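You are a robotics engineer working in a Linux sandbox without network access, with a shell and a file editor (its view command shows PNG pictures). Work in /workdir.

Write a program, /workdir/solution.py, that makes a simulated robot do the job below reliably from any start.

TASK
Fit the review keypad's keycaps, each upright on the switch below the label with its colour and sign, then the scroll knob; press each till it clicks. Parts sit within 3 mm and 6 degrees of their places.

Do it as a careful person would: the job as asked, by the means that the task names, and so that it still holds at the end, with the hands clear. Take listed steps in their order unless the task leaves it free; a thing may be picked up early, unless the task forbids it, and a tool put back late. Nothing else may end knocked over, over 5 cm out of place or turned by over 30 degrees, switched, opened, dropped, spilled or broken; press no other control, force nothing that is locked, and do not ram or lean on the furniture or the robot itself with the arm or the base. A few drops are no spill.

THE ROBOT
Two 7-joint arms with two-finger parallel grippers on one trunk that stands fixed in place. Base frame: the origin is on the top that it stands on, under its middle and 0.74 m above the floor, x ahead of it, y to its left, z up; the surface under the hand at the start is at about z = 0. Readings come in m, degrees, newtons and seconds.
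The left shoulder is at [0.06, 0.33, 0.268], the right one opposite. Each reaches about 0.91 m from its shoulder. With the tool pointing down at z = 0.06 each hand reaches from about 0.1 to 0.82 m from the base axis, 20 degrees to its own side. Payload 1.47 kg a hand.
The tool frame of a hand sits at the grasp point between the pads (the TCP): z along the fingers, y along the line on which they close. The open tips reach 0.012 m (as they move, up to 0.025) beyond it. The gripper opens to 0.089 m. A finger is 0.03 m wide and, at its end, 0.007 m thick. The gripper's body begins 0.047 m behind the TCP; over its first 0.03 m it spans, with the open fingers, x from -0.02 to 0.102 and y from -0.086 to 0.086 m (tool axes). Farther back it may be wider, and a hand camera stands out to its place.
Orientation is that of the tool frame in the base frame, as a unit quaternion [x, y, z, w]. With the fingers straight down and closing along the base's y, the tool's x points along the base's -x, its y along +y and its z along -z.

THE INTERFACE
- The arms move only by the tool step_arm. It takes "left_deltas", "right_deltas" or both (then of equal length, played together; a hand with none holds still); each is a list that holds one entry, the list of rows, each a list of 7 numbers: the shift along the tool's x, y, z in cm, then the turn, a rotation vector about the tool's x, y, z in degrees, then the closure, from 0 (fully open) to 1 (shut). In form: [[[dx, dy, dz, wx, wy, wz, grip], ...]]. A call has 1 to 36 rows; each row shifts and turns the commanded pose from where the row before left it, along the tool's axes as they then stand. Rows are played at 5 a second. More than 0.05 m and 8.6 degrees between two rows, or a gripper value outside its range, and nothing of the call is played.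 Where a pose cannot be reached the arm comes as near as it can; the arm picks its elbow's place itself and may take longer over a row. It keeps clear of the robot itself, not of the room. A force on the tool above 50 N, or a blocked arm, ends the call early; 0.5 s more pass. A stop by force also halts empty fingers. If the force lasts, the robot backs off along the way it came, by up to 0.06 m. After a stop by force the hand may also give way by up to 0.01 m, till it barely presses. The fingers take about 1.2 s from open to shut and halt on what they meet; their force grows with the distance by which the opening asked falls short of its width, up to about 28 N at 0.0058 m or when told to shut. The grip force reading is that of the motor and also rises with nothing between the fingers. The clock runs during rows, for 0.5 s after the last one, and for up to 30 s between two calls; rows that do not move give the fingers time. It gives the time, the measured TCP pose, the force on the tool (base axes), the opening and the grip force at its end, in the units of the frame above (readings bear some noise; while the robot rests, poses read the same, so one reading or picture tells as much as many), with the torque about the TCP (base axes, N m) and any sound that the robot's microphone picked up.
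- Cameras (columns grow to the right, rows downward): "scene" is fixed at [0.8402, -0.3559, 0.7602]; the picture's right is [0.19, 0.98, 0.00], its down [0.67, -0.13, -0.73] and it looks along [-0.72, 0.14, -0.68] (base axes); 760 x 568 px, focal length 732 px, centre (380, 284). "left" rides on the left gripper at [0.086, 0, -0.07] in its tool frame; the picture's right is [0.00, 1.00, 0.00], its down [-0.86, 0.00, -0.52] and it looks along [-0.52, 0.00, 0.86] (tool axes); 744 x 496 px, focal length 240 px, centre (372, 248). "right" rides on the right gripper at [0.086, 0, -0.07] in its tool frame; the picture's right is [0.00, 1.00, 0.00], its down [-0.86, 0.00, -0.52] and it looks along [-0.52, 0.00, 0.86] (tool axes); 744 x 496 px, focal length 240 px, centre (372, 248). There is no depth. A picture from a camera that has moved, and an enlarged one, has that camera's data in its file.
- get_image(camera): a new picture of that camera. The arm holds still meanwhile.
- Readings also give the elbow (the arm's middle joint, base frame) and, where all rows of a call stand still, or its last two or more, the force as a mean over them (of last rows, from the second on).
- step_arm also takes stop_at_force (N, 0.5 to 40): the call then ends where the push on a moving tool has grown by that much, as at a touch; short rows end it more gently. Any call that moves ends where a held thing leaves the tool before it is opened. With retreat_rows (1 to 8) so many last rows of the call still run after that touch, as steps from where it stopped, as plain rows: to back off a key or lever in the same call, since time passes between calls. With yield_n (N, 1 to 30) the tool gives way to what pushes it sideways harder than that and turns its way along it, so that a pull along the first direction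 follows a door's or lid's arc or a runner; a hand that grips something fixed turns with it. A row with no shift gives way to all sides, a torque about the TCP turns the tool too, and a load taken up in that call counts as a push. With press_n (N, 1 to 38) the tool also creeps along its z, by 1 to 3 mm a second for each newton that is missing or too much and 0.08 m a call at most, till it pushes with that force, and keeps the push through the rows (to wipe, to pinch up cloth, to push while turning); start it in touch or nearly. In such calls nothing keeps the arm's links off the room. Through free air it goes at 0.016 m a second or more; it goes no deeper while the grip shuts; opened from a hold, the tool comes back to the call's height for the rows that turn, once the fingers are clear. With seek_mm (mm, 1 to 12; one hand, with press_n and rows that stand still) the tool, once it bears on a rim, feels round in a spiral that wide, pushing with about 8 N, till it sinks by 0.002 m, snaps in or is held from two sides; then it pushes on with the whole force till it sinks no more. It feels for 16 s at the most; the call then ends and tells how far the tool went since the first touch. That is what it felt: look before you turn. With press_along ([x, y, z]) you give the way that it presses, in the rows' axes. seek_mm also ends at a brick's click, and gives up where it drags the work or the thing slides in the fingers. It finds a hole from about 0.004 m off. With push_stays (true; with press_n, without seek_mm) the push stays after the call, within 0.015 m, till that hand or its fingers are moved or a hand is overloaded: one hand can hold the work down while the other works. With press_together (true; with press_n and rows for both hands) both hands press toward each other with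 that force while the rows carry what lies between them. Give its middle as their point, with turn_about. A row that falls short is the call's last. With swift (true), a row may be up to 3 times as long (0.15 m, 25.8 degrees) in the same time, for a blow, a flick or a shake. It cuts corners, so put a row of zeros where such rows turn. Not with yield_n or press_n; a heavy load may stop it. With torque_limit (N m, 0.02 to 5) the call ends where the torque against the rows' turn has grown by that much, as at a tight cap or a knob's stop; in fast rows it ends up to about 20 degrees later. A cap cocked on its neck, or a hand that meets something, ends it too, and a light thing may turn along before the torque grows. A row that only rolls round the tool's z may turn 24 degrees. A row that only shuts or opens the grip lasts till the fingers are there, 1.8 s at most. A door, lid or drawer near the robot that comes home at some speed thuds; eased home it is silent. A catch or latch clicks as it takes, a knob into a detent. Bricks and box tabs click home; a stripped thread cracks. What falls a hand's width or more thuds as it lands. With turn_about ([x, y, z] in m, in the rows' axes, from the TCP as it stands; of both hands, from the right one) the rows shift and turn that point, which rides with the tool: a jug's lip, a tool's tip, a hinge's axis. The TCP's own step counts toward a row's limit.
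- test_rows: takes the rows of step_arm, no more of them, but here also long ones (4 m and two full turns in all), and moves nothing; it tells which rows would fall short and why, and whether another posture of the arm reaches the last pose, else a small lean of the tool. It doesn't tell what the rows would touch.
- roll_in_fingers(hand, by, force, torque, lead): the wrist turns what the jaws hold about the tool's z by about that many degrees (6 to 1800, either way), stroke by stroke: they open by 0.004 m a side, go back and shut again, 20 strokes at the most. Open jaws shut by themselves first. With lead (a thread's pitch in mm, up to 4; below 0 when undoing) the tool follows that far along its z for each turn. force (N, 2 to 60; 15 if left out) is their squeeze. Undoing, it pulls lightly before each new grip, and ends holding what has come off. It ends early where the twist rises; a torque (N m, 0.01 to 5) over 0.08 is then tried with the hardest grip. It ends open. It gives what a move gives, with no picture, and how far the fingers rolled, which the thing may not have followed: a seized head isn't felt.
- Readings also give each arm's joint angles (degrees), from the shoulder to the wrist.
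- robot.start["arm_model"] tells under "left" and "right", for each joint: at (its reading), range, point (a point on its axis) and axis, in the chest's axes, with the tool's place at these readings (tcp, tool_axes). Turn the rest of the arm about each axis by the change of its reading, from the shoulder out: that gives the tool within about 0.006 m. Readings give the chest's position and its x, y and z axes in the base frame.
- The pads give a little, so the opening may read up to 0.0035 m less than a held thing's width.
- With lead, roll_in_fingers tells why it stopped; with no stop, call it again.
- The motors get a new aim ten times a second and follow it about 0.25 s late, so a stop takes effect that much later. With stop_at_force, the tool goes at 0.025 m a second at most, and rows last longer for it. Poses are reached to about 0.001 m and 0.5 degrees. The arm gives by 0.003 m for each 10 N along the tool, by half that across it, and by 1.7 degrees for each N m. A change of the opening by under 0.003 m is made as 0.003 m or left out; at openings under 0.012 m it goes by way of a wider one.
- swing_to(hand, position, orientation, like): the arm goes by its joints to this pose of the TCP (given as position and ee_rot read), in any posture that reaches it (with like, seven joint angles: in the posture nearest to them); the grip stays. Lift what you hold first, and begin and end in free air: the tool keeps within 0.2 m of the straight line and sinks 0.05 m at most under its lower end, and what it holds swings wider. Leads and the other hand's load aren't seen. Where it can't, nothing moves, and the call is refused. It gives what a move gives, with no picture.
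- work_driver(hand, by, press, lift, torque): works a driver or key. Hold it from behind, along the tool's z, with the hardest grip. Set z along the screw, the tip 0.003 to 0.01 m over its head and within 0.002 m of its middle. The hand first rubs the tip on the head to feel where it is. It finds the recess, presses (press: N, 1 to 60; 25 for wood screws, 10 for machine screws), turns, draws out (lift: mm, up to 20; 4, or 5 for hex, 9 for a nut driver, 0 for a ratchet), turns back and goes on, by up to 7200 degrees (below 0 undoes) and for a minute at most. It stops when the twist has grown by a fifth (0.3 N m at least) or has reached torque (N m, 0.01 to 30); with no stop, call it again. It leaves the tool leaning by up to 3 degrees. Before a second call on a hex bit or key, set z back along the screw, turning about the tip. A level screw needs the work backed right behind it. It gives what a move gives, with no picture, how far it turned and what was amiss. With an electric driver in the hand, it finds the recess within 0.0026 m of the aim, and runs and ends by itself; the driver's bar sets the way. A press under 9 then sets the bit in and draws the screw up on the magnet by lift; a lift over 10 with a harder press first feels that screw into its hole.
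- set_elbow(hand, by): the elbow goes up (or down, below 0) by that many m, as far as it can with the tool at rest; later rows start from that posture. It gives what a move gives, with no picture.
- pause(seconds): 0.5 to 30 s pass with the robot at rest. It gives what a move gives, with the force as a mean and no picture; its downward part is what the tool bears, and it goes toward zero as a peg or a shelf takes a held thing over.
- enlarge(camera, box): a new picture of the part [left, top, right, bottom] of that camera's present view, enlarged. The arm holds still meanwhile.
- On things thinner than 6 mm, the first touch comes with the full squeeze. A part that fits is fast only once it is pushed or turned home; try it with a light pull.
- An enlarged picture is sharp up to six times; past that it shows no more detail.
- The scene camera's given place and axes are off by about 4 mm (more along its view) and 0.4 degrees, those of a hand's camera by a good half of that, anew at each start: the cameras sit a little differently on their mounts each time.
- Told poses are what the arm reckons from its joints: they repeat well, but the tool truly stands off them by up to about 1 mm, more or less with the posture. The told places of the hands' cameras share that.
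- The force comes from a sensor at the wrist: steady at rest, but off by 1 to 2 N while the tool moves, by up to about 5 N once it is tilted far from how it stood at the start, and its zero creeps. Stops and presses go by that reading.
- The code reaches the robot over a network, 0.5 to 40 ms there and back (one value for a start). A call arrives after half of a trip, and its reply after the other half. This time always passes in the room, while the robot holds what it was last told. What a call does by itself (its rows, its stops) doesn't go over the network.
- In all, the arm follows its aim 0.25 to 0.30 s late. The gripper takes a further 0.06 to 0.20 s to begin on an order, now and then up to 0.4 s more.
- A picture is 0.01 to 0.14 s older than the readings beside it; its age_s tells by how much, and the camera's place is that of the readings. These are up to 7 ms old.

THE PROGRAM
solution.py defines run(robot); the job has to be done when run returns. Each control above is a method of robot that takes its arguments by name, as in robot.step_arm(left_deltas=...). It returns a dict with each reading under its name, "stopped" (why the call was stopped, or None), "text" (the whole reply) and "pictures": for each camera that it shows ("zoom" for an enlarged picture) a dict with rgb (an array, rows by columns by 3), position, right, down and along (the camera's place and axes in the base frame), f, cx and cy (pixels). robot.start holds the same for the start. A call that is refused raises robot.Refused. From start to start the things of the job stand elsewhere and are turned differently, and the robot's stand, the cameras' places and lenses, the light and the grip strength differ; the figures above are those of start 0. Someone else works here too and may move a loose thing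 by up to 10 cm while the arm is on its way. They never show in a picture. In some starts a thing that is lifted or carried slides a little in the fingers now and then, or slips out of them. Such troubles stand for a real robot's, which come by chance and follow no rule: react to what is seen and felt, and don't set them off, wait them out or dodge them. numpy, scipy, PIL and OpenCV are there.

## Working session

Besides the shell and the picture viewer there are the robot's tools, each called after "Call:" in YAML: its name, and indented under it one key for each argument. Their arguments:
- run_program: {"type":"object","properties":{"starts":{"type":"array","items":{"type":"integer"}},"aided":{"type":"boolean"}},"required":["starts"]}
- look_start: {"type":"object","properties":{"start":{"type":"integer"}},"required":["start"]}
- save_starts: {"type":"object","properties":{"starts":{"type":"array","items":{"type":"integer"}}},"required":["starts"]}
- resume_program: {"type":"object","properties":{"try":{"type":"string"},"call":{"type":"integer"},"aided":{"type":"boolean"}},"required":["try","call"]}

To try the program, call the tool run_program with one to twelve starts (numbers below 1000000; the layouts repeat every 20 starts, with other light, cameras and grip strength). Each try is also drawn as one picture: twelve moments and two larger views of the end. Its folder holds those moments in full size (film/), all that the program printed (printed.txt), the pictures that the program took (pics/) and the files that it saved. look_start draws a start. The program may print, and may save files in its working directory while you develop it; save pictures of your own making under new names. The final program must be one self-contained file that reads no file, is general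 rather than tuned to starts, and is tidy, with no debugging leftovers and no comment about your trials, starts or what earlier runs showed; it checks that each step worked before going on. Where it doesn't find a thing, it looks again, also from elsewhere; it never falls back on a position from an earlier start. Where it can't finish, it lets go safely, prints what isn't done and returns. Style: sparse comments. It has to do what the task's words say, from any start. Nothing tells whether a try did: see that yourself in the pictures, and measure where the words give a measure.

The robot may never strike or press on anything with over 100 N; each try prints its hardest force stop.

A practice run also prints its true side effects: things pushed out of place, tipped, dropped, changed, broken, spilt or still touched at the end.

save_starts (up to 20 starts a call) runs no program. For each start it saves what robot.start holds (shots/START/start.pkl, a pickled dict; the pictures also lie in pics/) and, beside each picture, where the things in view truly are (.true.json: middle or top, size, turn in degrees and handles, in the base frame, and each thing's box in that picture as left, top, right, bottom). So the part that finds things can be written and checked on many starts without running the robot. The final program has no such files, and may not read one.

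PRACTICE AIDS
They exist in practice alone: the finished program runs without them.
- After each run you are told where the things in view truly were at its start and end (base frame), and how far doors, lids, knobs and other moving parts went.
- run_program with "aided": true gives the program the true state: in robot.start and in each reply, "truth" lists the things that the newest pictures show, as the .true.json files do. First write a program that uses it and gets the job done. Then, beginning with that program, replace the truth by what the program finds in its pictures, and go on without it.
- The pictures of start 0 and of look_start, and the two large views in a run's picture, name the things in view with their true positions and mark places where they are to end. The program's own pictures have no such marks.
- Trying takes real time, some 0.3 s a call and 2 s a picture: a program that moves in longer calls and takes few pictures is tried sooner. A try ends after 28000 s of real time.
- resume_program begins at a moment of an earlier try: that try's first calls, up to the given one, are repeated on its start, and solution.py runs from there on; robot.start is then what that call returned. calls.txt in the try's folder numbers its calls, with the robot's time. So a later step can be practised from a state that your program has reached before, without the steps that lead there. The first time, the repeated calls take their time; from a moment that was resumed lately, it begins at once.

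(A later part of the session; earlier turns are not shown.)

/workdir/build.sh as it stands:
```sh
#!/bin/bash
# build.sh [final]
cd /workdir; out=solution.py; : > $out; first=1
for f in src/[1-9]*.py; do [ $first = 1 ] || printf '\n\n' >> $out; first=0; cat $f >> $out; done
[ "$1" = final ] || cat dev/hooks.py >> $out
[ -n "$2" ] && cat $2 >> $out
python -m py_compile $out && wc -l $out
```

Call:
run_program:
  starts: [300,301,302,304,305,307,311,313,314,316,318,319]

```text
start 300: the program ran to its end; ended at 553 s after 482 calls; force stops 0; side effects: none; picture: runs/028_start300/film.png
truly, at the start (base frame, m): review keypad middle [0.196, -0.027, 0.017], turned 169.0 degrees; one-star keycap middle [0.253, -0.178, 0.012], turned -86.0 degrees; two-star keycap middle [0.354, -0.269, 0.012], turned -100.0 degrees; three-star keycap middle [0.301, -0.311, 0.012], turned -2.0 degrees; four-star keycap middle [0.304, -0.223, 0.012], turned -88.0 degrees; five-star keycap middle [0.357, -0.181, 0.012], turned -97.0 degrees; remove keycap middle [0.405, -0.308, 0.012], turned -89.0 degrees; report keycap middle [0.409, -0.188, 0.012], turned -96.0 degrees; reply keycap middle [0.407, -0.248, 0.012], turned -92.0 degrees; up keycap middle [0.251, -0.266, 0.012], turned -92.0 degrees; down keycap middle [0.305, -0.179, 0.012], turned -92.0 degrees; undo keycap middle [0.353, -0.313, 0.012], turned 178.0 degrees; done keycap middle [0.252, -0.222, 0.012], turned -83.0 degrees; scroll knob middle [0.249, -0.31, 0.013], turned -92.0 degrees; mug middle [0.549, -0.04, 0.038], turned -115.0 degrees; highlighter middle [0.505, -0.19, 0.009], turned -75.0 degrees
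truly, at the end (base frame, m): review keypad middle [0.196, -0.027, 0.017], turned 169.0 degrees; one-star keycap middle [0.26, -0.077, 0.032], turned 169.0 degrees; two-star keycap middle [0.232, -0.072, 0.032], turned 169.0 degrees; three-star keycap middle [0.205, -0.066, 0.032], turned 169.0 degrees; four-star keycap middle [0.177, -0.061, 0.032], turned 169.0 degrees; five-star keycap middle [0.15, -0.056, 0.032], turned 170.0 degrees; remove keycap middle [0.259, -0.034, 0.032], turned 169.0 degrees; report keycap middle [0.213, -0.025, 0.032], turned 169.0 degrees; reply keycap middle [0.167, -0.016, 0.032], turned 169.0 degrees; up keycap middle [0.276, 0.006, 0.032], turned 169.0 degrees; down keycap middle [0.248, 0.011, 0.032], turned 169.0 degrees; undo keycap middle [0.193, 0.021, 0.032], turned 169.0 degrees; done keycap middle [0.166, 0.027, 0.032], turned 169.0 degrees; scroll knob middle [0.116, -0.045, 0.033], turned -14.0 degrees; keycap tray middle [0.329, -0.246, 0.004], turned -92.0 degrees; note sheet middle [0.352, 0.319, 0.009], its own corners [[0.335, 0.211, 0.003], [0.453, 0.276, 0.012], [0.369, 0.427, 0.012], [0.252, 0.361, 0.001]], 100% lying open
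truly, parts that move: left mouse button slides from 0 (shut) to 1 (open) mm: -0 at the start, -0 to -0 on the way, -0 at the end; right arrow key slides from 0 (shut) to 1 (open) mm: -0 at the start, -0 to -0 on the way, -0 at the end; right mouse button slides from 0 (shut) to 1 (open) mm: -0 at the start, -0 to -0 on the way, -0 at the end

start 301: the program ran to its end; ended at 542 s after 477 calls; force stops 0; side effects: none; picture: runs/028_start301/film.png
truly, at the start (base frame, m): review keypad middle [0.195, -0.009, 0.017], turned -17.0 degrees; one-star keycap middle [0.247, -0.177, 0.012], turned -83.0 degrees; two-star keycap middle [0.353, -0.263, 0.012], turned -97.0 degrees; three-star keycap middle [0.302, -0.308, 0.012], turned 1.0 degrees; four-star keycap middle [0.3, -0.22, 0.012], turned -85.0 degrees; five-star keycap middle [0.351, -0.175, 0.012], turned -94.0 degrees; remove keycap middle [0.406, -0.299, 0.012], turned -86.0 degrees; report keycap middle [0.403, -0.179, 0.012], turned -93.0 degrees; reply keycap middle [0.405, -0.239, 0.012], turned -89.0 degrees; up keycap middle [0.249, -0.265, 0.012], turned -89.0 degrees; down keycap middle [0.299, -0.176, 0.012], turned -89.0 degrees; undo keycap middle [0.354, -0.307, 0.012], turned -179.0 degrees; done keycap middle [0.248, -0.221, 0.012], turned -80.0 degrees; scroll knob middle [0.25, -0.309, 0.013], turned -89.0 degrees; desk fan vanes middle [0.687, -0.545, 0.265], turned to 0.0 degrees (shut 0.0, open 180.0); rubber stamp middle [0.32, -0.43, 0.039], turned -85.0 degrees
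truly, at the end (base frame, m): review keypad middle [0.195, -0.009, 0.017], turned -17.0 degrees; one-star keycap middle [0.136, 0.047, 0.032], turned -16.0 degrees; two-star keycap middle [0.163, 0.039, 0.032], turned -16.0 degrees; three-star keycap middle [0.19, 0.031, 0.032], turned -16.0 degrees; four-star keycap middle [0.217, 0.023, 0.032], turned -17.0 degrees; five-star keycap middle [0.243, 0.015, 0.032], turned -17.0 degrees; remove keycap middle [0.133, 0.004, 0.032], turned -16.0 degrees; report keycap middle [0.178, -0.009, 0.032], turned -16.0 degrees; reply keycap middle [0.223, -0.023, 0.032], turned -17.0 degrees; up keycap middle [0.112, -0.034, 0.032], turned -17.0 degrees; down keycap middle [0.139, -0.042, 0.032], turned -17.0 degrees; undo keycap middle [0.193, -0.058, 0.032], turned -16.0 degrees; done keycap middle [0.219, -0.066, 0.032], turned -18.0 degrees; scroll knob middle [0.276, 0.001, 0.033], turned -16.0 degrees; keycap tray middle [0.327, -0.241, 0.004], turned -89.0 degrees; note sheet middle [0.352, 0.319, 0.009], its own corners [[0.335, 0.211, 0.003], [0.453, 0.276, 0.012], [0.369, 0.427, 0.012], [0.252, 0.361, 0.001]], 100% lying open
truly, parts that move: desk fan vanes turns from 0 (shut) to 180 (open) degrees: 0 at the start, 0 to 0 on the way, 0 at the end; left mouse button slides from 0 (shut) to 1 (open) mm: -0 at the start, -0 to -0 on the way, -0 at the end; right arrow key slides from 0 (shut) to 1 (open) mm: -0 at the start, -0 to -0 on the way, -0 at the end; right mouse button slides from 0 (shut) to 1 (open) mm: -0 at the start, -0 to -0 on the way, -0 at the end

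start 302: the program ran to its end; ended at 551 s after 485 calls; force stops 0; side effects: none; picture: runs/028_start302/film.png
truly, at the start (base frame, m): review keypad middle [0.21, -0.044, 0.017], turned 1.0 degrees; one-star keycap middle [0.229, -0.195, 0.012], turned -73.0 degrees; two-star keycap middle [0.347, -0.262, 0.012], turned -87.0 degrees; three-star keycap middle [0.304, -0.315, 0.012], turned 11.0 degrees; four-star keycap middle [0.288, -0.228, 0.012], turned -75.0 degrees; five-star keycap middle [0.331, -0.175, 0.012], turned -84.0 degrees; remove keycap middle [0.405, -0.289, 0.012], turned -76.0 degrees; report keycap middle [0.383, -0.171, 0.012], turned -83.0 degrees; reply keycap middle [0.394, -0.23, 0.012], turned -79.0 degrees; up keycap middle [0.245, -0.281, 0.012], turned -79.0 degrees; down keycap middle [0.28, -0.185, 0.012], turned -79.0 degrees; undo keycap middle [0.355, -0.305, 0.012], turned -169.0 degrees; done keycap middle [0.237, -0.238, 0.012], turned -70.0 degrees; scroll knob middle [0.253, -0.324, 0.013], turned -79.0 degrees; rubber stamp middle [0.32, -0.43, 0.039], turned -85.0 degrees; ink pad middle [0.454, -0.43, 0.006], turned -90.0 degrees
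truly, at the end (base frame, m): review keypad middle [0.21, -0.044, 0.017], turned 1.0 degrees; one-star keycap middle [0.138, -0.008, 0.032], turned 1.0 degrees; two-star keycap middle [0.166, -0.008, 0.032], turned 1.0 degrees; three-star keycap middle [0.194, -0.007, 0.032], turned 1.0 degrees; four-star keycap middle [0.222, -0.007, 0.032], turned 1.0 degrees; five-star keycap middle [0.25, -0.007, 0.032], turned 1.0 degrees; remove keycap middle [0.147, -0.05, 0.032], turned 1.0 degrees; report keycap middle [0.194, -0.049, 0.032], turned 1.0 degrees; reply keycap middle [0.241, -0.049, 0.032], turned 1.0 degrees; up keycap middle [0.139, -0.092, 0.032], turned 0.0 degrees; down keycap middle [0.167, -0.092, 0.032], turned 1.0 degrees; undo keycap middle [0.223, -0.091, 0.032], turned 1.0 degrees; done keycap middle [0.251, -0.091, 0.032], turned 0.0 degrees; scroll knob middle [0.285, -0.01, 0.033], turned -33.0 degrees; computer mouse middle [0.425, 0.106, 0.018], turned -77.0 degrees; keycap tray middle [0.318, -0.245, 0.004], turned -79.0 degrees
truly, parts that move: left mouse button slides from 0 (shut) to 1 (open) mm: -0 at the start, -0 to -0 on the way, -0 at the end; right mouse button slides from 0 (shut) to 1 (open) mm: -0 at the start, -0 to -0 on the way, -0 at the end

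start 304: the program ran to its end; ended at 752 s after 642 calls; force stops 0; side effects: none; picture: runs/028_start304/film.png
truly, at the start (base frame, m): review keypad middle [0.207, -0.039, 0.017], turned 82.0 degrees; one-star keycap middle [0.2, -0.19, 0.012], turned -84.0 degrees; two-star keycap middle [0.305, -0.277, 0.012], turned -98.0 degrees; three-star keycap middle [0.253, -0.321, 0.012], turned 0.0 degrees; four-star keycap middle [0.253, -0.233, 0.012], turned -86.0 degrees; five-star keycap middle [0.304, -0.189, 0.012], turned -95.0 degrees; remove keycap middle [0.357, -0.315, 0.012], turned -87.0 degrees; report keycap middle [0.356, -0.195, 0.012], turned -94.0 degrees; reply keycap middle [0.357, -0.255, 0.012], turned -90.0 degrees; up keycap middle [0.201, -0.278, 0.012], turned -90.0 degrees; down keycap middle [0.252, -0.189, 0.012], turned -90.0 degrees; undo keycap middle [0.305, -0.321, 0.012], turned -180.0 degrees; done keycap middle [0.201, -0.234, 0.012], turned -81.0 degrees; scroll knob middle [0.201, -0.322, 0.013], turned -90.0 degrees; rubber stamp middle [0.32, -0.43, 0.039], turned -85.0 degrees; mug middle [0.549, -0.04, 0.038], turned -115.0 degrees
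truly, at the end (base frame, m): review keypad middle [0.207, -0.039, 0.017], turned 82.0 degrees; one-star keycap middle [0.16, -0.105, 0.032], turned 81.0 degrees; two-star keycap middle [0.164, -0.077, 0.032], turned 83.0 degrees; three-star keycap middle [0.168, -0.05, 0.032], turned 82.0 degrees; four-star keycap middle [0.172, -0.022, 0.032], turned 82.0 degrees; five-star keycap middle [0.176, 0.006, 0.032], turned 82.0 degrees; remove keycap middle [0.203, -0.102, 0.032], turned 82.0 degrees; report keycap middle [0.21, -0.055, 0.032], turned 82.0 degrees; reply keycap middle [0.216, -0.009, 0.032], turned 82.0 degrees; up keycap middle [0.244, -0.117, 0.032], turned 82.0 degrees; down keycap middle [0.247, -0.089, 0.032], turned 82.0 degrees; undo keycap middle [0.255, -0.034, 0.032], turned 82.0 degrees; done keycap middle [0.259, -0.006, 0.032], turned 81.0 degrees; scroll knob middle [0.185, 0.04, 0.033], turned -78.0 degrees; keycap tray middle [0.28, -0.255, 0.004], turned -90.0 degrees; computer mouse middle [0.425, 0.106, 0.018], turned -77.0 degrees
truly, parts that move: right mouse button slides from 0 (shut) to 1 (open) mm: -0 at the start, -0 to -0 on the way, -0 at the end; left mouse button slides from 0 (shut) to 1 (open) mm: -0 at the start, -0 to -0 on the way, -0 at the end; right arrow key slides from 0 (shut) to 1 (open) mm: -0 at the start, -0 to -0 on the way, -0 at the end
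22 mm keycap for the switch at (40, -46) mm: the fingers don't get round it
scroll knob: it isn't where it was

start 305: the program ran to its end; ended at 607 s after 534 calls; force stops 0; side effects: none; picture: runs/028_start305/film.png
truly, at the start (base frame, m): review keypad middle [0.191, 0.027, 0.017], turned -174.0 degrees; one-star keycap middle [0.222, -0.199, 0.012], turned -82.0 degrees; two-star keycap middle [0.329, -0.282, 0.012], turned -96.0 degrees; three-star keycap middle [0.279, -0.328, 0.012], turned 2.0 degrees; four-star keycap middle [0.275, -0.24, 0.012], turned -84.0 degrees; five-star keycap middle [0.325, -0.194, 0.012], turned -93.0 degrees; remove keycap middle [0.383, -0.318, 0.012], turned -85.0 degrees; report keycap middle [0.378, -0.198, 0.012], turned -92.0 degrees; reply keycap middle [0.38, -0.258, 0.012], turned -88.0 degrees; up keycap middle [0.225, -0.287, 0.012], turned -88.0 degrees; down keycap middle [0.273, -0.196, 0.012], turned -88.0 degrees; undo keycap middle [0.331, -0.326, 0.012], turned -178.0 degrees; done keycap middle [0.223, -0.243, 0.012], turned -79.0 degrees; scroll knob middle [0.227, -0.331, 0.013], turned -88.0 degrees; desk fan vanes middle [0.687, -0.545, 0.265], turned to 0.0 degrees (shut 0.0, open 180.0); rubber stamp middle [0.32, -0.43, 0.039], turned -85.0 degrees
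truly, at the end (base frame, m): review keypad middle [0.191, 0.027, 0.017], turned -174.0 degrees; one-star keycap middle [0.267, -0.002, 0.032], turned -174.0 degrees; two-star keycap middle [0.239, -0.005, 0.032], turned -173.0 degrees; three-star keycap middle [0.211, -0.008, 0.032], turned -174.0 degrees; four-star keycap middle [0.183, -0.011, 0.032], turned -174.0 degrees; five-star keycap middle [0.156, -0.014, 0.032], turned -174.0 degrees; remove keycap middle [0.253, 0.039, 0.032], turned -174.0 degrees; report keycap middle [0.207, 0.034, 0.032], turned -174.0 degrees; reply keycap middle [0.16, 0.029, 0.032], turned -174.0 degrees; up keycap middle [0.258, 0.082, 0.032], turned -174.0 degrees; down keycap middle [0.23, 0.079, 0.032], turned -174.0 degrees; undo keycap middle [0.174, 0.073, 0.032], turned -173.0 degrees; done keycap middle [0.146, 0.07, 0.032], turned -174.0 degrees; scroll knob middle [0.12, -0.014, 0.033], turned 8.0 degrees; mouse back button middle [0.416, 0.129, 0.027], slid to -0.0 (shut 0.0, open 0.001); computer mouse middle [0.425, 0.106, 0.018], turned -77.0 degrees
truly, parts that move: desk fan vanes turns from 0 (shut) to 180 (open) degrees: 0 at the start, 0 to 0 on the way, 0 at the end; mouse back button slides from 0 (shut) to 1 (open) mm: -0 at the start, -0 to -0 on the way, -0 at the end; mouse forward button slides from 0 (shut) to 1 (open) mm: -0 at the start, -0 to -0 on the way, -0 at the end; right arrow key slides from 0 (shut) to 1 (open) mm: -0 at the start, -0 to -0 on the way, -0 at the end

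start 307: the program ran to its end; ended at 614 s after 520 calls; force stops 0; side effects: none; picture: runs/028_start307/film.png
truly, at the start (base frame, m): review keypad middle [0.348, -0.038, 0.017], turned -6.0 degrees; one-star keycap middle [0.212, -0.186, 0.012], turned -81.0 degrees; two-star keycap middle [0.32, -0.267, 0.012], turned -95.0 degrees; three-star keycap middle [0.271, -0.314, 0.012], turned 3.0 degrees; four-star keycap middle [0.266, -0.226, 0.012], turned -83.0 degrees; five-star keycap middle [0.315, -0.18, 0.012], turned -92.0 degrees; remove keycap middle [0.375, -0.302, 0.012], turned -84.0 degrees; report keycap middle [0.368, -0.183, 0.012], turned -91.0 degrees; reply keycap middle [0.371, -0.243, 0.012], turned -87.0 degrees; up keycap middle [0.217, -0.273, 0.012], turned -87.0 degrees; down keycap middle [0.264, -0.183, 0.012], turned -87.0 degrees; undo keycap middle [0.323, -0.311, 0.012], turned -177.0 degrees; done keycap middle [0.214, -0.229, 0.012], turned -78.0 degrees; scroll knob middle [0.219, -0.317, 0.013], turned -87.0 degrees; rubber stamp middle [0.32, -0.43, 0.039], turned -85.0 degrees; desk fan vanes middle [0.687, -0.545, 0.265], turned to 0.0 degrees (shut 0.0, open 180.0)
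truly, at the end (base frame, m): review keypad middle [0.348, -0.038, 0.017], turned -6.0 degrees; one-star keycap middle [0.281, 0.007, 0.032], turned -6.0 degrees; two-star keycap middle [0.308, 0.004, 0.032], turned -6.0 degrees; three-star keycap middle [0.336, 0.001, 0.032], turned -5.0 degrees; four-star keycap middle [0.364, -0.002, 0.032], turned -6.0 degrees; five-star keycap middle [0.392, -0.005, 0.032], turned -6.0 degrees; remove keycap middle [0.285, -0.036, 0.032], turned -6.0 degrees; report keycap middle [0.332, -0.041, 0.032], turned -6.0 degrees; reply keycap middle [0.379, -0.046, 0.032], turned -6.0 degrees; up keycap middle [0.272, -0.077, 0.032], turned -6.0 degrees; down keycap middle [0.3, -0.08, 0.032], turned -6.0 degrees; undo keycap middle [0.355, -0.086, 0.032], turned -6.0 degrees; done keycap middle [0.383, -0.089, 0.032], turned -6.0 degrees; scroll knob middle [0.426, -0.013, 0.033], turned -3.0 degrees; right mouse button middle [0.46, 0.089, 0.023], slid to -0.0 (shut 0.0, open 0.001); left mouse button middle [0.455, 0.11, 0.031], slid to -0.0 (shut 0.0, open 0.001)
truly, parts that move: desk fan vanes turns from 0 (shut) to 180 (open) degrees: 0 at the start, 0 to 0 on the way, 0 at the end; right mouse button slides from 0 (shut) to 1 (open) mm: -0 at the start, -0 to -0 on the way, -0 at the end; left mouse button slides from 0 (shut) to 1 (open) mm: -0 at the start, -0 to -0 on the way, -0 at the end; scroll wheel turns from 0 (shut) to 360 (open) degrees: 0 at the start, 0 to 0 on the way, 0 at the end

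start 311: the program ran to its end; ended at 602 s after 508 calls; force stops 0; side effects: none; picture: runs/028_start311/film.png
truly, at the start (base frame, m): review keypad middle [0.209, 0.017, 0.017], turned 161.0 degrees; one-star keycap middle [0.245, -0.192, 0.012], turned -82.0 degrees; two-star keycap middle [0.352, -0.276, 0.012], turned -96.0 degrees; three-star keycap middle [0.301, -0.322, 0.012], turned 2.0 degrees; four-star keycap middle [0.298, -0.234, 0.012], turned -84.0 degrees; five-star keycap middle [0.349, -0.188, 0.012], turned -93.0 degrees; remove keycap middle [0.405, -0.312, 0.012], turned -85.0 degrees; report keycap middle [0.401, -0.192, 0.012], turned -92.0 degrees; reply keycap middle [0.403, -0.252, 0.012], turned -88.0 degrees; up keycap middle [0.248, -0.279, 0.012], turned -88.0 degrees; down keycap middle [0.297, -0.19, 0.012], turned -88.0 degrees; undo keycap middle [0.353, -0.32, 0.012], turned -178.0 degrees; done keycap middle [0.246, -0.236, 0.012], turned -79.0 degrees; scroll knob middle [0.249, -0.323, 0.013], turned -88.0 degrees; desk fan vanes middle [0.687, -0.545, 0.265], turned to 0.0 degrees (shut 0.0, open 180.0); rubber stamp middle [0.32, -0.43, 0.039], turned -85.0 degrees
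truly, at the end (base frame, m): review keypad middle [0.209, 0.017, 0.017], turned 161.0 degrees; one-star keycap middle [0.265, -0.042, 0.032], turned 161.0 degrees; two-star keycap middle [0.238, -0.033, 0.032], turned 161.0 degrees; three-star keycap middle [0.212, -0.023, 0.032], turned 161.0 degrees; four-star keycap middle [0.186, -0.014, 0.032], turned 161.0 degrees; five-star keycap middle [0.159, -0.005, 0.032], turned 161.0 degrees; remove keycap middle [0.27, 0.0, 0.032], turned 160.0 degrees; report keycap middle [0.226, 0.016, 0.032], turned 161.0 degrees; reply keycap middle [0.182, 0.032, 0.032], turned 160.0 degrees; up keycap middle [0.293, 0.037, 0.032], turned 160.0 degrees; down keycap middle [0.266, 0.046, 0.032], turned 160.0 degrees; undo keycap middle [0.213, 0.065, 0.032], turned 161.0 degrees; done keycap middle [0.187, 0.074, 0.032], turned 160.0 degrees; scroll knob middle [0.127, 0.011, 0.033], turned -17.0 degrees; keycap tray middle [0.325, -0.255, 0.004], turned -88.0 degrees; mouse back button middle [0.416, 0.129, 0.027], slid to -0.0 (shut 0.0, open 0.001)
truly, parts that move: desk fan vanes turns from 0 (shut) to 180 (open) degrees: 0 at the start, 0 to 0 on the way, 0 at the end; right mouse button slides from 0 (shut) to 1 (open) mm: -0 at the start, -0 to -0 on the way, -0 at the end; right arrow key slides from 0 (shut) to 1 (open) mm: -0 at the start, -0 to -0 on the way, -0 at the end; left mouse button slides from 0 (shut) to 1 (open) mm: -0 at the start, -0 to -0 on the way, -0 at the end; mouse back button slides from 0 (shut) to 1 (open) mm: -0 at the start, -0 to -0 on the way, -0 at the end
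22 mm keycap for the switch at (12, -46) mm: the fingers didn't shut on it

start 313: the program ran to its end; ended at 721 s after 633 calls; force stops 0; side effects: none; picture: runs/028_start313/film.png
truly, at the start (base frame, m): review keypad middle [0.188, -0.035, 0.017], turned 114.0 degrees; one-star keycap middle [0.189, -0.24, 0.012], turned -88.0 degrees; two-star keycap middle [0.287, -0.335, 0.012], turned -102.0 degrees; three-star keycap middle [0.232, -0.376, 0.012], turned -4.0 degrees; four-star keycap middle [0.238, -0.288, 0.012], turned -90.0 degrees; five-star keycap middle [0.293, -0.248, 0.012], turned -99.0 degrees; remove keycap middle [0.336, -0.377, 0.012], turned -91.0 degrees; report keycap middle [0.344, -0.257, 0.012], turned -98.0 degrees; reply keycap middle [0.34, -0.317, 0.012], turned -94.0 degrees; up keycap middle [0.183, -0.328, 0.012], turned -94.0 degrees; down keycap middle [0.241, -0.244, 0.012], turned -94.0 degrees; undo keycap middle [0.284, -0.379, 0.012], turned 176.0 degrees; done keycap middle [0.186, -0.284, 0.012], turned -85.0 degrees; scroll knob middle [0.18, -0.372, 0.013], turned -94.0 degrees; index card middle [0.24, -0.64, 0.0], turned -6.0 degrees; mug middle [0.499, -0.09, 0.038], turned -115.0 degrees
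truly, at the end (base frame, m): review keypad middle [0.188, -0.035, 0.017], turned 114.0 degrees; one-star keycap middle [0.184, -0.116, 0.032], turned 113.0 degrees; two-star keycap middle [0.172, -0.09, 0.032], turned 113.0 degrees; three-star keycap middle [0.161, -0.065, 0.032], turned 114.0 degrees; four-star keycap middle [0.15, -0.039, 0.032], turned 114.0 degrees; five-star keycap middle [0.138, -0.013, 0.032], turned 114.0 degrees; remove keycap middle [0.218, -0.091, 0.032], turned 114.0 degrees; report keycap middle [0.199, -0.048, 0.032], turned 114.0 degrees; reply keycap middle [0.18, -0.005, 0.032], turned 114.0 degrees; up keycap middle [0.26, -0.082, 0.032], turned 114.0 degrees; down keycap middle [0.249, -0.057, 0.032], turned 114.0 degrees; undo keycap middle [0.227, -0.005, 0.032], turned 114.0 degrees; done keycap middle [0.215, 0.02, 0.032], turned 113.0 degrees; scroll knob middle [0.128, 0.02, 0.033], turned -27.0 degrees; computer mouse middle [0.375, 0.056, 0.018], turned -77.0 degrees; left mouse button middle [0.405, 0.06, 0.031], slid to -0.0 (shut 0.0, open 0.001)
truly, parts that move: letter f key slides from 0 (shut) to 1 (open) mm: -0 at the start, -0 to -0 on the way, -0 at the end; letter d key slides from 0 (shut) to 1 (open) mm: -0 at the start, -0 to -0 on the way, -0 at the end; right mouse button slides from 0 (shut) to 1 (open) mm: -0 at the start, -0 to -0 on the way, -0 at the end; left mouse button slides from 0 (shut) to 1 (open) mm: -0 at the start, -0 to -0 on the way, -0 at the end; right arrow key slides from 0 (shut) to 1 (open) mm: -0 at the start, -0 to -0 on the way, -0 at the end

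start 314: the program ran to its end; ended at 554 s after 484 calls; force stops 0; side effects: none; picture: runs/028_start314/film.png
truly, at the start (base frame, m): review keypad middle [0.3, -0.039, 0.017], turned -173.0 degrees; one-star keycap middle [0.245, -0.187, 0.012], turned -80.0 degrees; two-star keycap middle [0.355, -0.268, 0.012], turned -94.0 degrees; three-star keycap middle [0.306, -0.315, 0.012], turned 4.0 degrees; four-star keycap middle [0.3, -0.228, 0.012], turned -82.0 degrees; five-star keycap middle [0.349, -0.18, 0.012], turned -91.0 degrees; remove keycap middle [0.409, -0.303, 0.012], turned -83.0 degrees; report keycap middle [0.401, -0.183, 0.012], turned -90.0 degrees; reply keycap middle [0.405, -0.243, 0.012], turned -86.0 degrees; up keycap middle [0.251, -0.275, 0.012], turned -86.0 degrees; down keycap middle [0.297, -0.184, 0.012], turned -86.0 degrees; undo keycap middle [0.357, -0.312, 0.012], turned -176.0 degrees; done keycap middle [0.248, -0.231, 0.012], turned -77.0 degrees; scroll knob middle [0.254, -0.319, 0.013], turned -86.0 degrees; mug middle [0.549, -0.04, 0.038], turned -115.0 degrees; right mouse button middle [0.46, 0.089, 0.023], slid to -0.0 (shut 0.0, open 0.001)
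truly, at the end (base frame, m): review keypad middle [0.3, -0.039, 0.017], turned -173.0 degrees; one-star keycap middle [0.376, -0.066, 0.032], turned -173.0 degrees; two-star keycap middle [0.348, -0.07, 0.032], turned -172.0 degrees; three-star keycap middle [0.321, -0.073, 0.032], turned -173.0 degrees; four-star keycap middle [0.293, -0.077, 0.032], turned -173.0 degrees; five-star keycap middle [0.265, -0.08, 0.032], turned -173.0 degrees; remove keycap middle [0.362, -0.026, 0.032], turned -173.0 degrees; report keycap middle [0.315, -0.032, 0.032], turned -173.0 degrees; reply keycap middle [0.269, -0.038, 0.032], turned -173.0 degrees; up keycap middle [0.366, 0.017, 0.032], turned -173.0 degrees; down keycap middle [0.338, 0.013, 0.032], turned -173.0 degrees; undo keycap middle [0.282, 0.006, 0.032], turned -173.0 degrees; done keycap middle [0.255, 0.003, 0.032], turned -173.0 degrees; scroll knob middle [0.23, -0.081, 0.033], turned -34.0 degrees; right mouse button middle [0.46, 0.089, 0.023], slid to -0.0 (shut 0.0, open 0.001); left mouse button middle [0.455, 0.11, 0.031], slid to -0.0 (shut 0.0, open 0.001)
truly, parts that move: right mouse button slides from 0 (shut) to 1 (open) mm: -0 at the start, -0 to -0 on the way, -0 at the end; desk fan vanes turns from 0 (shut) to 180 (open) degrees: 0 at the start, 0 to 0 on the way, 0 at the end; mouse back button slides from 0 (shut) to 1 (open) mm: -0 at the start, -0 to -0 on the way, -0 at the end; left mouse button slides from 0 (shut) to 1 (open) mm: -0 at the start, -0 to -0 on the way, -0 at the end

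start 316: the program ran to its end; ended at 572 s after 494 calls; force stops 0; side effects: none; picture: runs/028_start316/film.png
truly, at the start (base frame, m): review keypad middle [0.228, -0.017, 0.017], turned -177.0 degrees; one-star keycap middle [0.251, -0.2, 0.012], turned -82.0 degrees; two-star keycap middle [0.358, -0.284, 0.012], turned -96.0 degrees; three-star keycap middle [0.307, -0.33, 0.012], turned 2.0 degrees; four-star keycap middle [0.304, -0.242, 0.012], turned -84.0 degrees; five-star keycap middle [0.355, -0.196, 0.012], turned -93.0 degrees; remove keycap middle [0.411, -0.32, 0.012], turned -85.0 degrees; report keycap middle [0.407, -0.2, 0.012], turned -92.0 degrees; reply keycap middle [0.409, -0.26, 0.012], turned -88.0 degrees; up keycap middle [0.254, -0.288, 0.012], turned -88.0 degrees; down keycap middle [0.303, -0.198, 0.012], turned -88.0 degrees; undo keycap middle [0.359, -0.328, 0.012], turned -178.0 degrees; done keycap middle [0.252, -0.244, 0.012], turned -79.0 degrees; scroll knob middle [0.255, -0.332, 0.013], turned -88.0 degrees; desk fan vanes middle [0.687, -0.544, 0.265], turned to 0.0 degrees (shut 0.0, open 180.0); rubber stamp middle [0.32, -0.43, 0.039], turned -85.0 degrees
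truly, at the end (base frame, m): review keypad middle [0.228, -0.017, 0.017], turned -177.0 degrees; one-star keycap middle [0.302, -0.05, 0.032], turned -177.0 degrees; two-star keycap middle [0.274, -0.052, 0.032], turned -177.0 degrees; three-star keycap middle [0.246, -0.053, 0.032], turned -177.0 degrees; four-star keycap middle [0.218, -0.055, 0.032], turned -177.0 degrees; five-star keycap middle [0.19, -0.056, 0.032], turned -177.0 degrees; remove keycap middle [0.291, -0.009, 0.032], turned -177.0 degrees; report keycap middle [0.244, -0.011, 0.032], turned -177.0 degrees; reply keycap middle [0.197, -0.014, 0.032], turned -177.0 degrees; up keycap middle [0.297, 0.034, 0.032], turned -177.0 degrees; down keycap middle [0.269, 0.032, 0.032], turned -177.0 degrees; undo keycap middle [0.213, 0.029, 0.032], turned -177.0 degrees; done keycap middle [0.185, 0.027, 0.032], turned -177.0 degrees; scroll knob middle [0.155, -0.054, 0.033], turned -39.0 degrees; keycap tray middle [0.331, -0.263, 0.004], turned -88.0 degrees; mouse back button middle [0.416, 0.129, 0.027], slid to -0.0 (shut 0.0, open 0.001)
truly, parts that move: desk fan vanes turns from 0 (shut) to 180 (open) degrees: 0 at the start, 0 to 0 on the way, 0 at the end; mouse back button slides from 0 (shut) to 1 (open) mm: -0 at the start, -0 to -0 on the way, -0 at the end; right mouse button slides from 0 (shut) to 1 (open) mm: -0 at the start, -0 to -0 on the way, -0 at the end

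start 318: the program ran to its end; ended at 556 s after 474 calls; force stops 0; side effects: none; picture: runs/028_start318/film.png
truly, at the start (base frame, m): review keypad middle [0.233, -0.05, 0.017], turned 6.0 degrees; one-star keycap middle [0.256, -0.197, 0.012], turned -80.0 degrees; two-star keycap middle [0.366, -0.278, 0.012], turned -94.0 degrees; three-star keycap middle [0.317, -0.325, 0.012], turned 4.0 degrees; four-star keycap middle [0.311, -0.238, 0.012], turned -82.0 degrees; five-star keycap middle [0.36, -0.19, 0.012], turned -91.0 degrees; remove keycap middle [0.42, -0.313, 0.012], turned -83.0 degrees; report keycap middle [0.412, -0.193, 0.012], turned -90.0 degrees; reply keycap middle [0.416, -0.253, 0.012], turned -86.0 degrees; up keycap middle [0.262, -0.285, 0.012], turned -86.0 degrees; down keycap middle [0.308, -0.194, 0.012], turned -86.0 degrees; undo keycap middle [0.369, -0.322, 0.012], turned -176.0 degrees; done keycap middle [0.259, -0.241, 0.012], turned -77.0 degrees; scroll knob middle [0.265, -0.329, 0.013], turned -86.0 degrees; mug middle [0.549, -0.04, 0.038], turned -115.0 degrees; right mouse button middle [0.46, 0.089, 0.023], slid to -0.0 (shut 0.0, open 0.001)
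truly, at the end (base frame, m): review keypad middle [0.233, -0.05, 0.017], turned 6.0 degrees; one-star keycap middle [0.158, -0.02, 0.032], turned 6.0 degrees; two-star keycap middle [0.186, -0.017, 0.032], turned 6.0 degrees; three-star keycap middle [0.214, -0.015, 0.032], turned 6.0 degrees; four-star keycap middle [0.242, -0.012, 0.032], turned 6.0 degrees; five-star keycap middle [0.27, -0.009, 0.032], turned 5.0 degrees; remove keycap middle [0.171, -0.061, 0.032], turned 5.0 degrees; report keycap middle [0.218, -0.057, 0.032], turned 6.0 degrees; reply keycap middle [0.265, -0.052, 0.032], turned 5.0 degrees; up keycap middle [0.166, -0.104, 0.032], turned 5.0 degrees; down keycap middle [0.194, -0.101, 0.032], turned 5.0 degrees; undo keycap middle [0.25, -0.096, 0.032], turned 6.0 degrees; done keycap middle [0.278, -0.093, 0.032], turned 5.0 degrees; scroll knob middle [0.305, -0.01, 0.033], turned -35.0 degrees; computer mouse middle [0.425, 0.106, 0.018], turned -77.0 degrees; right mouse button middle [0.46, 0.089, 0.023], slid to -0.0 (shut 0.0, open 0.001)
truly, parts that move: right mouse button slides from 0 (shut) to 1 (open) mm: -0 at the start, -0 to -0 on the way, -0 at the end; left mouse button slides from 0 (shut) to 1 (open) mm: -0 at the start, -0 to -0 on the way, -0 at the end

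start 319: the program ran to its end; ended at 664 s after 571 calls; force stops 0; side effects: none; picture: runs/028_start319/film.png
truly, at the start (base frame, m): review keypad middle [0.261, -0.019, 0.017], turned 89.0 degrees; one-star keycap middle [0.226, -0.176, 0.012], turned -87.0 degrees; two-star keycap middle [0.325, -0.27, 0.012], turned -101.0 degrees; three-star keycap middle [0.271, -0.311, 0.012], turned -3.0 degrees; four-star keycap middle [0.276, -0.223, 0.012], turned -89.0 degrees; five-star keycap middle [0.33, -0.182, 0.012], turned -98.0 degrees; remove keycap middle [0.375, -0.31, 0.012], turned -90.0 degrees; report keycap middle [0.382, -0.191, 0.012], turned -97.0 degrees; reply keycap middle [0.378, -0.251, 0.012], turned -93.0 degrees; up keycap middle [0.221, -0.264, 0.012], turned -93.0 degrees; down keycap middle [0.278, -0.179, 0.012], turned -93.0 degrees; undo keycap middle [0.323, -0.313, 0.012], turned 177.0 degrees; done keycap middle [0.224, -0.22, 0.012], turned -84.0 degrees; scroll knob middle [0.219, -0.308, 0.013], turned -93.0 degrees; mug middle [0.549, -0.04, 0.038], turned -115.0 degrees; right mouse button middle [0.46, 0.089, 0.023], slid to -0.0 (shut 0.0, open 0.001)
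truly, at the end (base frame, m): review keypad middle [0.261, -0.019, 0.017], turned 89.0 degrees; one-star keycap middle [0.223, -0.091, 0.032], turned 89.0 degrees; two-star keycap middle [0.223, -0.063, 0.032], turned 89.0 degrees; three-star keycap middle [0.224, -0.035, 0.032], turned 90.0 degrees; four-star keycap middle [0.224, -0.007, 0.032], turned 90.0 degrees; five-star keycap middle [0.224, 0.021, 0.032], turned 89.0 degrees; remove keycap middle [0.265, -0.082, 0.032], turned 89.0 degrees; report keycap middle [0.266, -0.035, 0.032], turned 90.0 degrees; reply keycap middle [0.266, 0.012, 0.032], turned 89.0 degrees; up keycap middle [0.307, -0.092, 0.032], turned 90.0 degrees; down keycap middle [0.307, -0.064, 0.032], turned 89.0 degrees; undo keycap middle [0.308, -0.008, 0.032], turned 90.0 degrees; done keycap middle [0.308, 0.02, 0.032], turned 89.0 degrees; scroll knob middle [0.228, 0.056, 0.033], turned -49.0 degrees; mouse back button middle [0.416, 0.129, 0.027], slid to -0.0 (shut 0.0, open 0.001); computer mouse middle [0.425, 0.106, 0.018], turned -77.0 degrees
truly, parts that move: right mouse button slides from 0 (shut) to 1 (open) mm: -0 at the start, -0 to -0 on the way, -0 at the end; mouse back button slides from 0 (shut) to 1 (open) mm: -0 at the start, -0 to -0 on the way, -0 at the end
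```

```bash
cd /workdir && ls runs/028_start300 runs/028_start300/film | head -50; for d in runs/028_start*; do echo "== $d"; cat $d/printed.txt; done; head -30 runs/028_start300/calls.txt; cp solution.py /tmp/sol_check.py; ./build.sh final; cmp solution.py /tmp/sol_check.py && echo "solution.py is the final build"
```

```text
runs/028_start300:
calls.txt
film
film.png
pics
printed.txt
solution.py

runs/028_start300/film:
00_0s.png
01_32s.png
02_63s.png
03_87s.png
04_112s.png
05_141s.png
06_187s.png
07_232s.png
08_287s.png
09_355s.png
10_466s.png
11_553s.png
== runs/028_start300
== runs/028_start301
== runs/028_start302
== runs/028_start304
22 mm keycap for the switch at (40, -46) mm: the fingers don't get round it
scroll knob: it isn't where it was
== runs/028_start305
== runs/028_start307
== runs/028_start311
22 mm keycap for the switch at (12, -46) mm: the fingers didn't shut on it
== runs/028_start313
== runs/028_start314
== runs/028_start316
== runs/028_start318
== runs/028_start319
1 3.6 s step_arm
2 10.0 s swing_to
3 11.2 s step_arm
4 11.2 s enlarge
5 12.4 s enlarge
6 12.5 s enlarge
7 12.6 s enlarge
8 15.0 s swing_to
9 16.1 s step_arm
10 16.2 s enlarge
11 18.6 s swing_to
12 19.8 s step_arm
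13 19.8 s enlarge
14 24.7 s swing_to
15 25.8 s step_arm
16 25.8 s enlarge
17 32.4 s swing_to
18 33.5 s step_arm
19 33.6 s enlarge
20 33.6 s enlarge
21 33.7 s enlarge
22 33.7 s enlarge
23 33.8 s enlarge
24 33.9 s enlarge
25 33.9 s enlarge
26 34.0 s enlarge
27 34.0 s enlarge
28 34.1 s enlarge
29 34.1 s enlarge
30 34.2 s enlarge
1275 solution.py
solution.py is the final build
```

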